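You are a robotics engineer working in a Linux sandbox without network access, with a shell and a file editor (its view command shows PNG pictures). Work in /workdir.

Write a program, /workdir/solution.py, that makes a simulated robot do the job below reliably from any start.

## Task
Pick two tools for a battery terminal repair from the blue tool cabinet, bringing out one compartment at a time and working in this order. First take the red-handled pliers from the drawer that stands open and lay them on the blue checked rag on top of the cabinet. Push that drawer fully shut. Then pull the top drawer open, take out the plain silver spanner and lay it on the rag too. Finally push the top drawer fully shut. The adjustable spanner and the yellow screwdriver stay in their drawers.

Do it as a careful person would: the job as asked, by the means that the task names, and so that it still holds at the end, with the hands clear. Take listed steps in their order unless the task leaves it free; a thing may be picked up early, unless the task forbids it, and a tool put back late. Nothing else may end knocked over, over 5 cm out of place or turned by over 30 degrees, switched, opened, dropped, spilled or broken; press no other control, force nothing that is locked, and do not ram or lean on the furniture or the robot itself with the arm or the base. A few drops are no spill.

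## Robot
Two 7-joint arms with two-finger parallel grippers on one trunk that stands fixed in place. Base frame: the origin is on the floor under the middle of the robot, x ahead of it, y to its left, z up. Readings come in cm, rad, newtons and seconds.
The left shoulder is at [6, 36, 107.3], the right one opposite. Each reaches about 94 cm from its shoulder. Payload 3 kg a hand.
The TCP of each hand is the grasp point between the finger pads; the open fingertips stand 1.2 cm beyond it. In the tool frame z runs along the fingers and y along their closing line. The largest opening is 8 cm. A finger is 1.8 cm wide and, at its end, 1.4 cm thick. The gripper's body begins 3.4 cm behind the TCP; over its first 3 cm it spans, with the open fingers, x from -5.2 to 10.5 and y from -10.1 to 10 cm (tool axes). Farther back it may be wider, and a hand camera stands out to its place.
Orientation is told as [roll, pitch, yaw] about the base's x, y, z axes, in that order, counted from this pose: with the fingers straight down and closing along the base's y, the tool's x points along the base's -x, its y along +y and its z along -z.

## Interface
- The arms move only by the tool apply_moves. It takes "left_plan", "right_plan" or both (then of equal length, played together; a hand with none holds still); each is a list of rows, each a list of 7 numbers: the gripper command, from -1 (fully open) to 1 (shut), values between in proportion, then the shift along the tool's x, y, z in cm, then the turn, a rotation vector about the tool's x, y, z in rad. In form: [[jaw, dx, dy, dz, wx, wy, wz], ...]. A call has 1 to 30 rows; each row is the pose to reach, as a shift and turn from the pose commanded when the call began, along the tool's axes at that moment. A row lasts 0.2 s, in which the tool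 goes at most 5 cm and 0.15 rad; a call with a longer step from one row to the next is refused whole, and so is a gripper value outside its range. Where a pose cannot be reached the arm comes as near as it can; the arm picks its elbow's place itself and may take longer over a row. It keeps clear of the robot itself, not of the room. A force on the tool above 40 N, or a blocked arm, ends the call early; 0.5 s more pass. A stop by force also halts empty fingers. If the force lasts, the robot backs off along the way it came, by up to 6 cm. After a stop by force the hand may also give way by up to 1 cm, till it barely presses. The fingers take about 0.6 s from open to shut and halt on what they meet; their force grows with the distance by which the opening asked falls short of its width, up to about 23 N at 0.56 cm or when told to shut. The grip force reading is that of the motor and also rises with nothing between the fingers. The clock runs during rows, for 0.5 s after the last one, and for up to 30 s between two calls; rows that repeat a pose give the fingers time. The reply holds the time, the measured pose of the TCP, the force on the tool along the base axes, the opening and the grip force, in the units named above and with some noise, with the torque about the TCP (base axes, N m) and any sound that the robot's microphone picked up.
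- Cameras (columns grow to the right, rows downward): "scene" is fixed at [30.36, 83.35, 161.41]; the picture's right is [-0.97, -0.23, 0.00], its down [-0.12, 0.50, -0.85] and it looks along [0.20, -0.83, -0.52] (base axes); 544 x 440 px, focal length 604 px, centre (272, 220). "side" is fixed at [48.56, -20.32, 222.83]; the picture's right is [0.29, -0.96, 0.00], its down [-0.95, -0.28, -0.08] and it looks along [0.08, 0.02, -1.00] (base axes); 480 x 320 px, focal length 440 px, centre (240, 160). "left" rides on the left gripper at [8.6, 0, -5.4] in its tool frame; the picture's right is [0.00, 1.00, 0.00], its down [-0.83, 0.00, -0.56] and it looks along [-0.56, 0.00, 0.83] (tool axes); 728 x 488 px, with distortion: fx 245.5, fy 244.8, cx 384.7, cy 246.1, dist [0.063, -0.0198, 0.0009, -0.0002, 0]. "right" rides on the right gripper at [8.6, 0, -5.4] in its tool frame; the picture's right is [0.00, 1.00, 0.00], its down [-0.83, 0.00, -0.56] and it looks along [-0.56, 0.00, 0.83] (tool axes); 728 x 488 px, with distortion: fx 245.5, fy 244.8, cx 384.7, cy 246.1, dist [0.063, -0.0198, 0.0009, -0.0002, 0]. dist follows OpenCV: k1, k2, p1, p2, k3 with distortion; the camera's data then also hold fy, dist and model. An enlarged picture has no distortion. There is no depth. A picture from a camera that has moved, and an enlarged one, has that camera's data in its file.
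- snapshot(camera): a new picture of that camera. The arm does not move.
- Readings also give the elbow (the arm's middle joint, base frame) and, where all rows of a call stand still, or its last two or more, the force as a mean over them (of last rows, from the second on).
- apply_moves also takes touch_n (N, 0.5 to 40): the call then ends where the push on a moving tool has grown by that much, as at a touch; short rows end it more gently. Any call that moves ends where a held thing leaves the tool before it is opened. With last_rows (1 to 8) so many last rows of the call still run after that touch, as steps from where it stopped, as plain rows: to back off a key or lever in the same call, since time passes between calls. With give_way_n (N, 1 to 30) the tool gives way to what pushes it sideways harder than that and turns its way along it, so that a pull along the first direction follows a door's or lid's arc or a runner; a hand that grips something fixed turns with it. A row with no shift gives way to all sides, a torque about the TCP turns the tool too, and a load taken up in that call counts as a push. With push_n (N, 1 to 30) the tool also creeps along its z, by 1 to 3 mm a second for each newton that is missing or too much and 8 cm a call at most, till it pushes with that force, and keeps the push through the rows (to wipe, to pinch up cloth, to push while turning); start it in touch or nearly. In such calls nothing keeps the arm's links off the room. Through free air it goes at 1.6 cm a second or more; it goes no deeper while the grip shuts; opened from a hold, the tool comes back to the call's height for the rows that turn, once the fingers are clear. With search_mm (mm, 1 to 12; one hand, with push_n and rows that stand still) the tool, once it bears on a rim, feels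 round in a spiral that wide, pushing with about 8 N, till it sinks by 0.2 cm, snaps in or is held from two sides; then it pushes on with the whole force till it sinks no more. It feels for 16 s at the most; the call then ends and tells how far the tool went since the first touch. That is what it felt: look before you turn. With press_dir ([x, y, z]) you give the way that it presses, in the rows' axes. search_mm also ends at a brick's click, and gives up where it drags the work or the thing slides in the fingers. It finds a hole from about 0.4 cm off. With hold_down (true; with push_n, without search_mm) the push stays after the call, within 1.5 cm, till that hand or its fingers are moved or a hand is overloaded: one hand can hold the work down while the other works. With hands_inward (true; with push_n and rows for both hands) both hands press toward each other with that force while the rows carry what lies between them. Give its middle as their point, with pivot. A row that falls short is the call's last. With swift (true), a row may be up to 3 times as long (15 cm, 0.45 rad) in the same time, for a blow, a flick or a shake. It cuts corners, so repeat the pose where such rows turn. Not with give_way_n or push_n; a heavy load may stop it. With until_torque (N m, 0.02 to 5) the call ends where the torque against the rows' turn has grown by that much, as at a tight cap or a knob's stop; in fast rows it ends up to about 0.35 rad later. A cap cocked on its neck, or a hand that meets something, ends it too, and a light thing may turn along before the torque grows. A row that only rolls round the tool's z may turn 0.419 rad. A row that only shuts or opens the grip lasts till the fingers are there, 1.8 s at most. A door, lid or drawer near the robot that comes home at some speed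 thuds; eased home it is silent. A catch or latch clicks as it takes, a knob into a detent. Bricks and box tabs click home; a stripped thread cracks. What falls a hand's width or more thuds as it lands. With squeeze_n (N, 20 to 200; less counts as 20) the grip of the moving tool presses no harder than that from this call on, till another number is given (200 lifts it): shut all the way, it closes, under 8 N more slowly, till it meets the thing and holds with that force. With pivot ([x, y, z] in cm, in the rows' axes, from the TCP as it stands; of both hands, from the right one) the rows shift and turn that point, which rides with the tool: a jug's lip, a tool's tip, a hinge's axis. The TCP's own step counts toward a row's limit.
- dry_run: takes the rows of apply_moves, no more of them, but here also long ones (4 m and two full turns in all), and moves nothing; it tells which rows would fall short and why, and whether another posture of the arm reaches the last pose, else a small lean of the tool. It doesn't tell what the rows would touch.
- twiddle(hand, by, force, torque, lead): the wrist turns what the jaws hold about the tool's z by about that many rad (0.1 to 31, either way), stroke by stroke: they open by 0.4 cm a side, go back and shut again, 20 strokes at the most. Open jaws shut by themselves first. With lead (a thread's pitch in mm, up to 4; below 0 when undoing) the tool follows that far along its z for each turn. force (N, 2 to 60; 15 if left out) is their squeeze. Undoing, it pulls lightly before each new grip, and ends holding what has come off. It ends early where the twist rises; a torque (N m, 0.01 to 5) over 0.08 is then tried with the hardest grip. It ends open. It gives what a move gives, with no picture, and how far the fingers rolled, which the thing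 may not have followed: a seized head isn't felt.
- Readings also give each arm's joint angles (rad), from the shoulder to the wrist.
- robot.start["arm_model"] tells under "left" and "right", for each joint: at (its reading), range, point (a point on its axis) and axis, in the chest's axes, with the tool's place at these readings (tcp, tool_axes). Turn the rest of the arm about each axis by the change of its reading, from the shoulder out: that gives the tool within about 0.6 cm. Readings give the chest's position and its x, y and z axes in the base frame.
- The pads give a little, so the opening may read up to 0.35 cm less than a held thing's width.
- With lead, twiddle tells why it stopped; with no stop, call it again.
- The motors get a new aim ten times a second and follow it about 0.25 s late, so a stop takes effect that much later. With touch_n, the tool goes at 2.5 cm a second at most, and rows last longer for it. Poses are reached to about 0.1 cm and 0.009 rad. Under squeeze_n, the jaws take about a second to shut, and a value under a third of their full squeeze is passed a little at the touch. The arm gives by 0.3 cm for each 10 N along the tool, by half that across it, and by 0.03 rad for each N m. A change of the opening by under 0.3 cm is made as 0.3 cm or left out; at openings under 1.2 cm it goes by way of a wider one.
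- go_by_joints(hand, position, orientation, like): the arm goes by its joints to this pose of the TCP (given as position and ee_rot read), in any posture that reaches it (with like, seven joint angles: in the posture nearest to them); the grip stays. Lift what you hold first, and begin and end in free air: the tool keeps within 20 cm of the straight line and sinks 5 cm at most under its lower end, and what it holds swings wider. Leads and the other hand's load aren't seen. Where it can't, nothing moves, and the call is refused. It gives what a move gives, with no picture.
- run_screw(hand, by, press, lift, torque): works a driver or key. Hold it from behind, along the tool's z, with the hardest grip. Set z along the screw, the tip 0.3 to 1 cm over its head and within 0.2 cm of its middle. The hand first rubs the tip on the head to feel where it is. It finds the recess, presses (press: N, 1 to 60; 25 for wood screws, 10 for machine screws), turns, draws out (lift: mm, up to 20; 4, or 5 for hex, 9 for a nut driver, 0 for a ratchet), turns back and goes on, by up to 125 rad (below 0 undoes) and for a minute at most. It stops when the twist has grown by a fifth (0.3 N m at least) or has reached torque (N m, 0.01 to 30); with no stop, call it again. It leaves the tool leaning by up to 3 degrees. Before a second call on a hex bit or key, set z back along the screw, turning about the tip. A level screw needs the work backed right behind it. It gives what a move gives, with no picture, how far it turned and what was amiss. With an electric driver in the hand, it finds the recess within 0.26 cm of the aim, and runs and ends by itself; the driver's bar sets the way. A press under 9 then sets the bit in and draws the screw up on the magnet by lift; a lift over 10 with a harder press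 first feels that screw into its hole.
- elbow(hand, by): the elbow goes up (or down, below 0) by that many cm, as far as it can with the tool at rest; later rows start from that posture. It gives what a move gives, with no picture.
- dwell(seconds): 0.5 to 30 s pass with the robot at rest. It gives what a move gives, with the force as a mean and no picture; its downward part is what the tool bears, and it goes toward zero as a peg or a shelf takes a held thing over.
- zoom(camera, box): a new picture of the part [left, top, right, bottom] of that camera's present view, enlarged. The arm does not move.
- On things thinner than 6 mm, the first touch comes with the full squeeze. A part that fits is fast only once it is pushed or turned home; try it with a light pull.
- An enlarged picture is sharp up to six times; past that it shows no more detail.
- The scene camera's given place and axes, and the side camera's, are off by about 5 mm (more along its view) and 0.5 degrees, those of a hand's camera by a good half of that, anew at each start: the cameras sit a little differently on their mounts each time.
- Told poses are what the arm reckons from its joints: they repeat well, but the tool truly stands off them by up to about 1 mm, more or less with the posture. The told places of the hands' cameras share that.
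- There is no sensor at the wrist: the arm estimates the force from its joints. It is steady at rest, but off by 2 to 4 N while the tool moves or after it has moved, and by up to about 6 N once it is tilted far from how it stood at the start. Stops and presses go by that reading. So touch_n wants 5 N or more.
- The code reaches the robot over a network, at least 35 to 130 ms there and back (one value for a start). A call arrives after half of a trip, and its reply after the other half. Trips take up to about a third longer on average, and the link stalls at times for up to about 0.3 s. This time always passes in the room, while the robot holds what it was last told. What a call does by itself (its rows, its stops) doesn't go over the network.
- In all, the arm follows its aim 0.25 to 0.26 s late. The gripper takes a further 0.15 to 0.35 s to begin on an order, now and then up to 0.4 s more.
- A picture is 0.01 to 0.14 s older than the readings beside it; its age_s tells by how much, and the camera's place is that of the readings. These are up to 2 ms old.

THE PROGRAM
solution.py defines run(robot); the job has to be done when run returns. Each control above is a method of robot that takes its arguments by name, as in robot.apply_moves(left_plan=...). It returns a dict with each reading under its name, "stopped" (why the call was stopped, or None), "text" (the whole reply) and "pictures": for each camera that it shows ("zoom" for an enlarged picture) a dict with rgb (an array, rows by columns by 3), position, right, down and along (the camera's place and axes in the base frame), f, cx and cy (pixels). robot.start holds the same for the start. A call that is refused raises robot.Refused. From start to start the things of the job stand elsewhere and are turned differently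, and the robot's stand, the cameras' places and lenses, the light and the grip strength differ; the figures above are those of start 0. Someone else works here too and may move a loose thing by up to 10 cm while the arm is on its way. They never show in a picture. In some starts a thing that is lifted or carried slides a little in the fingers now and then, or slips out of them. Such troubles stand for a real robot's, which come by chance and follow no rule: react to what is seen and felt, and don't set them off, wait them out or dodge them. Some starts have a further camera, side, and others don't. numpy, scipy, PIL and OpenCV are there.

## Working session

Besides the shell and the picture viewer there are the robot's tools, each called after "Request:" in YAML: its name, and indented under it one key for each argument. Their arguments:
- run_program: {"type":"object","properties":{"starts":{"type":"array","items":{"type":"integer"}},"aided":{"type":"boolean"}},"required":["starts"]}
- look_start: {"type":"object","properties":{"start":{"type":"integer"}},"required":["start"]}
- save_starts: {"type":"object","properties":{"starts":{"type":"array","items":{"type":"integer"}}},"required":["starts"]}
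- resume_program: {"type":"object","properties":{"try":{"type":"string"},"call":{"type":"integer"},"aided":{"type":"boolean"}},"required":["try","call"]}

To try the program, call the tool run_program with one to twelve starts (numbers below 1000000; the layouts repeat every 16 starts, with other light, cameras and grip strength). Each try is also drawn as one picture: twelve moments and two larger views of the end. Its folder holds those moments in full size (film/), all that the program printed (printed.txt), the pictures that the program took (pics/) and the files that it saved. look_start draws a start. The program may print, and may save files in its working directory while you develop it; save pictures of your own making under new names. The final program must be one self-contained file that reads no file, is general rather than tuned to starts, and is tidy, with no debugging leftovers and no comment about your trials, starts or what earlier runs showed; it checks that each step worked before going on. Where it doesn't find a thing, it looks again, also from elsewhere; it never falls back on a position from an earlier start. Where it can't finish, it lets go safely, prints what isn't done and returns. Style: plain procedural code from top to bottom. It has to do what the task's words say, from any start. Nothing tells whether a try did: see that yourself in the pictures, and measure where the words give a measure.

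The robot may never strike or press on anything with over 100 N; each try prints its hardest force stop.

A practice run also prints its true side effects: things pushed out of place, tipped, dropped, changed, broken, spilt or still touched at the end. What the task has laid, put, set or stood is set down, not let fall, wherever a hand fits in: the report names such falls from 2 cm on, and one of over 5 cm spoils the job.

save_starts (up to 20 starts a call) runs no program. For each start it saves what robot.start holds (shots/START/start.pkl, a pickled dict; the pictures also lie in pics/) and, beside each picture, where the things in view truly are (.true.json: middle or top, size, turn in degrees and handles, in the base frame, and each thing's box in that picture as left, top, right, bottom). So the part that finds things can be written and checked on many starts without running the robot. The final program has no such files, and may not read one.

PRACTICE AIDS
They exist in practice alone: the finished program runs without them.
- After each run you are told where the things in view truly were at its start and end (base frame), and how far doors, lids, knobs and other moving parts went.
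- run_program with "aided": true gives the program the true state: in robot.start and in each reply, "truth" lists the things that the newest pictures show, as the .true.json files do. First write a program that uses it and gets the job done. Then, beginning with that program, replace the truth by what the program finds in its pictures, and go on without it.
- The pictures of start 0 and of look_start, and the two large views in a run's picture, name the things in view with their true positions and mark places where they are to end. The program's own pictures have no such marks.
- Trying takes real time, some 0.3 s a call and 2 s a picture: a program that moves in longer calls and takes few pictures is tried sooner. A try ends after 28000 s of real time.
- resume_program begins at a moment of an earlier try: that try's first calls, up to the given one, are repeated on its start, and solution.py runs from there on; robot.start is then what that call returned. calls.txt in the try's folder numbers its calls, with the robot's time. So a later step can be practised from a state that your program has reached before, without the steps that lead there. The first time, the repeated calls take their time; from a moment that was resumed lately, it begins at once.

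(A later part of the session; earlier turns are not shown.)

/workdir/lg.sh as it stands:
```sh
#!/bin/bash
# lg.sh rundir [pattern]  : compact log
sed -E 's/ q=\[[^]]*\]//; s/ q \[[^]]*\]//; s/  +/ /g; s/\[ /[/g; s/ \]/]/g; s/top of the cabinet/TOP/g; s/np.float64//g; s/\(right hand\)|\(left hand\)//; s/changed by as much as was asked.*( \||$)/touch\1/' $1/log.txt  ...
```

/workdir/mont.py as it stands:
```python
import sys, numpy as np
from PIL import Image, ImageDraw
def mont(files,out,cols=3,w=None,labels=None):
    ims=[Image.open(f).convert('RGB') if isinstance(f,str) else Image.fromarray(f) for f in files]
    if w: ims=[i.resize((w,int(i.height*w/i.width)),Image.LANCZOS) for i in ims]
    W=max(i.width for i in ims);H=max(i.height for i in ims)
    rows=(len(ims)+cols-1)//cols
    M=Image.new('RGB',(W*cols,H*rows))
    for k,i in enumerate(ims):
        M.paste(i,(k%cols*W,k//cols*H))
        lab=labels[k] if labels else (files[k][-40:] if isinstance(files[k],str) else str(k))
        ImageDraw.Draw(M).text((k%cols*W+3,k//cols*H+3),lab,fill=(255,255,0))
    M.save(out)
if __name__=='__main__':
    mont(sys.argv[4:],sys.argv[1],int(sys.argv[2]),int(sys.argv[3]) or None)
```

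```bash
cd /workdir; ./lg.sh runs/006_start4 | grep -v " go " | awk '/LAY_ON_RAG \[.spanner/{c++} c==0||n++<22' | cut -c1-180 | sed -n '5,200p'
```

```text
PARK ['left']
LAY_ON_RAG ['pliers', [1, 'TOP']]
LOOK [1, 0]
 choose cost 0.0/0.2 {} goal None at [-14.6 -0. 98.68] z [-0.29 -0. -0.96] (0.1s)
 #3 ap6 t=8 p=[-14.6 -0.01 98.67] F=[-1. 1. -1.] w=8.00 
 #4 snapshot {'camera': 'right'}
 measure_drawer (1, 29.94) (0.0s)
 find_tool pliers in 1: [-18.34 4.65] y-64 fit 0.91 (0.5s)
 find_tool adjustable spanner in 1: [-8.34 -14.1] y-88 fit 0.82 (0.3s)
 choose cost 3.2/6.8 {'u': 4.8, 'width': 2.5, 'facing': 3.14, 'tilt': 0.33, 'spin': 0.0, 'skew': 0.25} goal [22.88 -9.41 0.05] at [-14.98 -1.15 102.45] z [-0.21 0.25 -0.95] (0.9s)
TAKE_HOLD ['pliers', 1]
 #9 ap6 t=18 p=[-14.99 -1.15 102.45] F=[2. -0. -2.] w=8.00 
 #10 ap11 t=27 p=[-14.97 -1.1 82.42] F=[0. -0. -1.] w=8.00 {'touch_n': 10} 
 #11 snapshot {'camera': 'right'}
 find_tool pliers in 1: [-17.84 4.4] y-65 fit 0.86 (0.5s)
 #12 ap13 t=30 p=[-15.73 0.03 76.78] F=[2. 0. -2.] w=8.00 {'touch_n': 10} 
 #13 ap20 t=35 p=[-15.79 -0.01 74.37] F=[0. 0. -2.] w=8.00 {'touch_n': 6} STOP row 19 : touch
 #14 ap1 t=36 p=[-15.8 0.01 74.46] F=[0. 0. -1.] w=8.00 
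 #15 ap6 t=38 p=[-15.66 -0.03 74.46] F=[5. 0. -1.] w=2.43 | plie [-19.02 4.18 73.7] y-59 t1; sec=30.43
CARRY []
 #16 ap5 t=40 p=[-15.78 0.03 76.76] F=[5. 2. -5.] w=2.43 | plie [-19.12 4.08 75.1] y-58 t10; sec=30.61
 #17 ap4 t=41 p=[-15.97 0.06 80.53] F=[0. 2. -3.] w=0.00 STOP row 4 : the held thing left the tool; the commanded pose is now | plie [-18.62 2.97 73.7] y-54 t1; sec=30.64
 #18 ap6 t=43 p=[-15.97 0.06 80.51] F=[0. 2. -3.] w=0.00 
WITHDRAW []
 #19 ap15 t=53 p=[-15.12 -0.94 103.89] F=[1. 0. -2.] w=0.00 {'touch_n': 15} 
LOOK [1, 0]
 choose cost 0.0/0.4 {} goal None at [-14.6 -0. 98.68] z [-0.29 -0. -0.96] (0.1s)
 #24 ap6 t=62 p=[-14.59 0.02 98.65] F=[0. -1. -1.] w=8.00 
 #25 snapshot {'camera': 'right'}
 measure_drawer (1, 30.59) (0.0s)
 find_tool pliers in 1: [-18.24 3.4] y-54 fit 0.92 (0.5s)
 find_tool adjustable spanner in 1: [-8.99 -14.1] y-88 fit 0.82 (0.3s)
 choose cost 3.1/5.0 {'u': 4.8, 'width': 2.5, 'facing': 3.14, 'tilt': 0.18, 'spin': 0.0, 'skew': 0.0} goal [21.86 -10.97 0.05] at [-14.79 -1.35 102.59] z [-0.11 0.14 -0.98] (1.2s)
TAKE_HOLD ['pliers', 1]
 #29 ap6 t=72 p=[-14.82 -1.36 102.58] F=[1. 1. -1.] w=8.00 
 #30 ap11 t=81 p=[-14.71 -1.45 82.63] F=[1. 0. -1.] w=8.00 {'touch_n': 10} 
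 #31 snapshot {'camera': 'right'}
 find_tool pliers in 1: [-17.74 3.15] y-54 fit 0.92 (0.5s)
 #32 ap13 t=85 p=[-14.92 -0.68 76.72] F=[0. 0. -0.] w=8.00 {'touch_n': 10} 
 #33 ap20 t=89 p=[-14.92 -0.69 74.28] F=[-1. 0. 0.] w=8.00 {'touch_n': 6} STOP row 19 : touch
 #34 ap1 t=90 p=[-14.89 -0.75 74.4] F=[-0. -1. 0.] w=8.00 
 #35 ap6 t=92 p=[-14.92 -0.71 74.36] F=[0. 1. -1.] w=2.34 
CARRY []
 #36 ap5 t=94 p=[-14.97 -0.77 76.7] F=[1. -1. -3.] w=2.34 | plie [-18.62 2.87 76.] y-54 t1
 #37 ap4 t=95 p=[-14.86 -0.79 80.43] F=[0. -1. -4.] w=2.34 | plie [-18.52 2.87 79.7] y-53 t1
 #38 ap15 t=98 p=[-14.98 -0.68 101.34] F=[-0. -0. -4.] w=2.34 | plie [-18.62 2.97 100.6] y-54 t1
 #39 ap23 t=104 p=[-14.92 -0.68 101.37] F=[0. 0. -4.] w=2.34 | plie [-9.92 0.36 100.6] y-176 t1
 #40 ap24 t=109 p=[16.96 -11.41 101.33] F=[0. 1. -4.] w=2.34 | plie [22.06 -10.4 100.5] y-177 t2
SET_DOWN [(97.89173904742898)]
 #41 ap24 t=114 p=[17.06 -11.37 97.88] F=[2. -1. -1.] w=2.34 {'touch_n': 6} STOP row 21 : touch
 #42 ap1 t=114 p=[17.06 -11.37 97.93] F=[1. -1. -2.] w=2.34 
 #43 ap6 t=116 p=[17.06 -11.37 97.93] F=[1. -1. -1.] w=3.94 | plie [22.06 -10.4 97.1] y-177 t0
 #44 ap11 t=119 p=[15.98 -11.27 107.34] F=[-0. -1. -2.] w=3.94 
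LOOK ['TOP', 0]
 choose cost 0.0/0.7 {} goal None at [7.1 -0. 117.73] z [0.87 0. -0.5] (0.1s)
 #48 ap6 t=127 p=[7.08 0.01 117.7] F=[-0. -1. -2.] w=7.94 
 #49 snapshot {'camera': 'right'}
 find_rag (True, array([25.92, -4.3 , 0.05]), 0.67) (0.0s)
 find_tool pliers in TOP: [22.57 -11.25] y-177 fit 0.86 (0.6s)
PUSH_DRAWER [1, 0.0]
 choose cost 0.2/1.3 {} goal None at [-35.06 3.18 89.35] z [0.89 -0.28 -0.36] (0.3s)
 #52 ap6 t=134 p=[-35.04 3.19 89.36] F=[2. -1. -4.] w=0.00 
 #53 ap6 t=139 p=[-35.12 3.15 80.31] F=[0. -1. -3.] w=0.00 {'touch_n': 10} 
 #54 ap7 t=141 p=[-32.52 3.19 80.33] F=[0. -3. -3.] w=0.00 
 #55 ap30 t=147 p=[-4.16 3.19 80.42] F=[-3. 1. -5.] w=0.00 | sec=2.48
 #56 ap26 t=152 p=[-1.7 3.13 80.45] F=[-0. -0. -1.] w=0.00 {'touch_n': 12} ['heard: click'] STOP row 20 : touch
 #57 ap9 t=154 p=[-9.67 3.06 88.45] F=[1. -0. -1.] w=0.00 
LOOK [0, 0]
 choose cost 0.0/0.5 {} goal None at [-14.6 -0. 109.48] z [-0.29 -0. -0.96] (0.1s)
 #61 ap6 t=162 p=[-14.6 0.01 109.51] F=[0. -0. -1.] w=7.96 
 #62 snapshot {'camera': 'right'}
 measure_drawer (1, 0.31) (0.0s)
OPEN_TOP_DRAWER []
 choose cost 0.2/1.3 {} goal None at [-6.5 10. 92.05] z [1. -0. -0.] (0.3s)
 #67 ap6 t=171 p=[-6.53 9.99 92.] F=[0. 0. -3.] w=6.96 
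 #68 ap4 t=173 p=[-2.52 10. 92.1] F=[1. -1. -3.] w=6.96 
 #69 ap15 t=176 p=[1.56 10.05 92.05] F=[-0. -0. -4.] w=6.96 {'touch_n': 8} 
 #70 ap6 t=179 p=[1.54 10.03 92.13] F=[0. -0. -1.] w=1.37 {'give_way_n': 4} | top=0.03
 #71 ap11 t=181 p=[-0.82 10.04 92.16] F=[5. 2. -4.] w=1.36 {'give_way_n': 8} | top=2.40
 #72 ap30 t=188 p=[-30.05 10.12 92.15] F=[3. 3. -5.] w=1.35 {'give_way_n': 8} | top=31.64
 #73 ap5 t=190 p=[-34.91 10.13 92.15] F=[6. 5. -8.] w=1.34 {'give_way_n': 8} | top=36.50
 #74 ap6 t=192 p=[-34.94 10.08 92.18] F=[1. -1. -5.] w=6.99 {'give_way_n': 4} | top=36.51
 #75 ap18 t=196 p=[-39.92 10.09 102.18] F=[1. -0. -4.] w=6.99 
LOOK [0, 0]
 choose cost 0.0/0.5 {} goal None at [-14.6 -0. 109.48] z [-0.29 -0. -0.96] (0.1s)
 #79 ap6 t=203 p=[-14.6 -0.02 109.45] F=[-1. 2. -1.] w=7.99 
 #80 snapshot {'camera': 'right'} | span [-9.57 -22.24 84.1] y-167 t1
 measure_drawer (0, 36.14) (0.0s)
LAY_ON_RAG ['spanner', [0, 'TOP']]
LOOK [0, 0]
 choose cost 0.0/0.0 {} goal None at [-14.6 -0. 109.48] z [-0.29 -0. -0.96] (0.1s)
 #81 ap6 t=205 p=[-14.6 -0.02 109.45] F=[-1. 2. -1.] w=7.99 
 #82 snapshot {'camera': 'right'}
 measure_drawer (0, 36.13) (0.0s)
 find_tool spanner in 0: [-9.78 -22.1] y-168 fit 0.84 (0.3s)
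 find_tool screwdriver in 0: [-10.78 14.4] y-97 fit 0.83 (0.4s)
 choose NONE (0.0s)
LOOK [0, 0]
 choose cost 0.0/0.0 {} goal None at [-14.6 -0. 109.48] z [-0.29 -0. -0.96] (0.1s)
 #83 ap6 t=208 p=[-14.6 -0.02 109.45] F=[-1. 2. -1.] w=7.99 
 #84 snapshot {'camera': 'right'}
 measure_drawer (0, 36.14) (0.0s)
 find_tool spanner in 0: [-9.79 -22.1] y-168 fit 0.84 (0.3s)
 find_tool screwdriver in 0: [-10.79 14.4] y-97 fit 0.83 (0.4s)
 choose NONE (0.0s)
LOOK [0, 0]
 choose cost 0.0/0.0 {} goal None at [-14.6 -0. 109.48] z [-0.29 -0. -0.96] (0.1s)
 #85 ap6 t=211 p=[-14.6 -0.02 109.45] F=[-1. 2. -1.] w=7.99 
 #86 snapshot {'camera': 'right'}
 measure_drawer (0, 36.14) (0.0s)
```

```bash
cd /workdir && ./lg.sh runs/006_start14 | grep -v " go " | cut -c1-180
```

```text
FIND_CABINET []
 fit_cabinet (np.True_, array([61.59, 43.51, 0.]), (45.22445377891617)) (1.2s)
 measure_drawer (1, 29.86) (0.0s)
 find_rag (True, array([24.92, -4.3 , 0.05]), 0.91) (0.1s)
PARK ['right']
LAY_ON_RAG ['pliers', [1, 'TOP']]
LOOK [1, 0]
 choose cost 0.0/0.3 {} goal None at [-14.6 -0. 98.68] z [-0.29 -0. -0.96] (0.1s)
 #4 ap6 t=9 p=[-14.64 -0.01 98.67] F=[-0. 1. -1.] w=7.99 
 #5 snapshot {'camera': 'left'}
 measure_drawer (1, 30.12) (0.0s)
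 find_tool pliers in 1: [-18.02 7.4] y59 fit 0.94 (0.5s)
 find_tool adjustable spanner in 1: [-8.52 -14.1] y-88 fit 0.80 (0.3s)
 choose cost 1.3/4.6 {'u': 4.8, 'width': 2.5, 'facing': 3.14, 'tilt': 0.33, 'spin': 0.0, 'skew': 0.0} goal [24.66 0.69 0.05] at [-14.54 13.18 102.45] z [-0.17 -0.28 -0.95] (1.3s)
TAKE_HOLD ['pliers', 1]
 #10 ap6 t=20 p=[-14.56 13.2 102.49] F=[-1. 0. 1.] w=7.99 
 #11 ap12 t=29 p=[-14.53 13.13 82.38] F=[-1. 0. 1.] w=7.99 {'touch_n': 10} 
 #12 snapshot {'camera': 'left'}
 find_tool pliers in 1: [-17.77 7.15] y59 fit 0.91 (0.5s)
 #13 ap13 t=33 p=[-15.26 11.29 76.8] F=[0. 1. 1.] w=7.99 {'touch_n': 10} | plie [-10.44 6.67 73.7] y101 t1
 #14 ap20 t=36 p=[-15.19 11.35 75.48] F=[-2. 1. 2.] w=7.99 {'touch_n': 6} STOP row 13 : touch
WITHDRAW []
 #15 ap16 t=48 p=[-14.47 12.33 103.85] F=[-1. 2. -2.] w=7.99 {'touch_n': 15} | plie [-10.44 6.67 73.7] y101 t1
LOOK [1, 0]
 choose cost 0.0/0.4 {} goal None at [-22.55 -0. 96.22] z [0.78 0. -0.62] (0.1s)
 #18 ap6 t=54 p=[-22.54 -0.01 96.22] F=[2. 0. 1.] w=7.99 
 #19 snapshot {'camera': 'left'}
 measure_drawer (1, 29.76) (0.0s)
 find_tool pliers in 1: [-13.16 6.4] y75 fit 0.47 (0.4s)
 find_tool adjustable spanner in 1: [-7.91 -14.35] y-87 fit 0.79 (0.3s)
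LOOK ['TOP', 0]
 choose cost 0.0/0.3 {} goal None at [7.1 -0. 117.73] z [0.87 0. -0.5] (0.1s)
 #22 ap6 t=60 p=[7.1 0.03 117.75] F=[1. 1. 1.] w=7.99 
 #23 snapshot {'camera': 'left'}
 find_rag (True, array([25.42, -4.8 , 0.05]), 0.91) (0.0s)
 find_tool pliers in TOP: [36.07 -5.5] y-80 fit 0.19 (0.5s)
LOOK [1, 1]
 choose cost 0.0/0.4 {} goal None at [-18.18 -1.85 96.22] z [0.49 0.61 -0.62] (0.1s)
 #26 ap6 t=67 p=[-18.18 -1.85 96.22] F=[3. 1. -1.] w=7.99 
 #27 snapshot {'camera': 'left'}
 measure_drawer (1, 29.72) (0.0s)
 find_tool pliers in 1: [-13.12 6.65] y75 fit 0.47 (0.4s)
 find_tool adjustable spanner in 1: [-16.37 7.15] y49 fit 0.27 (0.3s)
LOOK ['TOP', 1]
 choose cost 0.0/0.4 {} goal None at [12.74 -4.47 117.73] z [0.54 0.68 -0.5] (0.1s)
 #30 ap6 t=73 p=[12.75 -4.44 117.75] F=[2. 0. -0.] w=7.99 
 #31 snapshot {'camera': 'left'}
 find_rag (True, array([25.42, -3.8 , 0.05]), 0.74) (0.0s)
 find_tool pliers in TOP: [23.82 6.75] y11 fit 0.20 (0.5s)
LOOK [1, 2]
 choose cost 0.0/0.5 {} goal None at [-13.24 -4.38 98.68] z [-0.18 0.23 -0.96] (0.1s)
 #34 ap6 t=79 p=[-13.23 -4.39 98.66] F=[1. 2. -1.] w=7.99 
 #35 snapshot {'camera': 'left'}
 measure_drawer (1, 29.98) (0.0s)
 find_tool pliers in 1: [-11.13 6.65] y100 fit 0.47 (0.6s)
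 find_tool adjustable spanner in 1: [-8.13 -13.85] y-87 fit 0.84 (0.3s)
LOOK ['TOP', 2]
 choose cost 0.0/0.5 {} goal None at [12.74 4.47 117.73] z [0.54 -0.68 -0.5] (0.1s)
 #39 ap6 t=88 p=[12.77 4.46 117.73] F=[0. 1. 0.] w=7.99 
 #40 snapshot {'camera': 'left'}
 find_rag (True, array([24.92, -5.3 , 0.05]), 0.9) (0.0s)
 find_tool pliers in TOP: [21.57 -16.] y-170 fit 0.24 (0.6s)
Stopped, since the pliers could not be found. Not done: lay the pliers on the rag; shut their drawer; open the top drawer; lay the spanner on the rag; shut the top drawer; check th
LET_GO []
 #41 ap6 t=90 p=[12.77 4.46 117.73] F=[-0. 1. 0.] w=6.99 
WITHDRAW []
 #42 ap6 t=93 p=[10.56 7.18 119.72] F=[1. 1. -0.] w=6.99 {'touch_n': 15} 
```

```bash
cd /workdir && ls runs/006_start14/pics | head -40; python3 mont.py tmp/m.png 2 0 runs/006_start14/pics/0{12,19,27,35}_left.png
```

```text
000_left.json
000_left.png
000_right.json
000_right.png
000_scene.json
000_scene.png
000_side.json
000_side.png
006_left.json
006_left.png
016_left.json
016_left.png
026_left.json
026_left.png
031_left.json
031_left.png
036_left.json
036_left.png
041_left.json
041_left.png
046_left.json
046_left.png
052_left.json
052_left.pngTraceback (most recent call last):
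  File "/workdir/mont.py", line 15, in <module>
    mont(sys.argv[4:],sys.argv[1],int(sys.argv[2]),int(sys.argv[3]) or None)
    ~~~~^^^^^^^^^^^^^^^^^^^^^^^^^^^^^^^^^^^^^^^^^^^^^^^^^^^^^^^^^^^^^^^^^^^^
  File "/workdir/mont.py", line 4, in mont
    ims=[Image.open(f).convert('RGB') if isinstance(f,str) else Image.fromarray(f) for f in files]
         ~~~~~~~~~~^^^
    fp = builtins.open(filename, "rb")
FileNotFoundError: [Errno 2] No such file or directory: 'runs/006_start14/pics/012_left.png'
```

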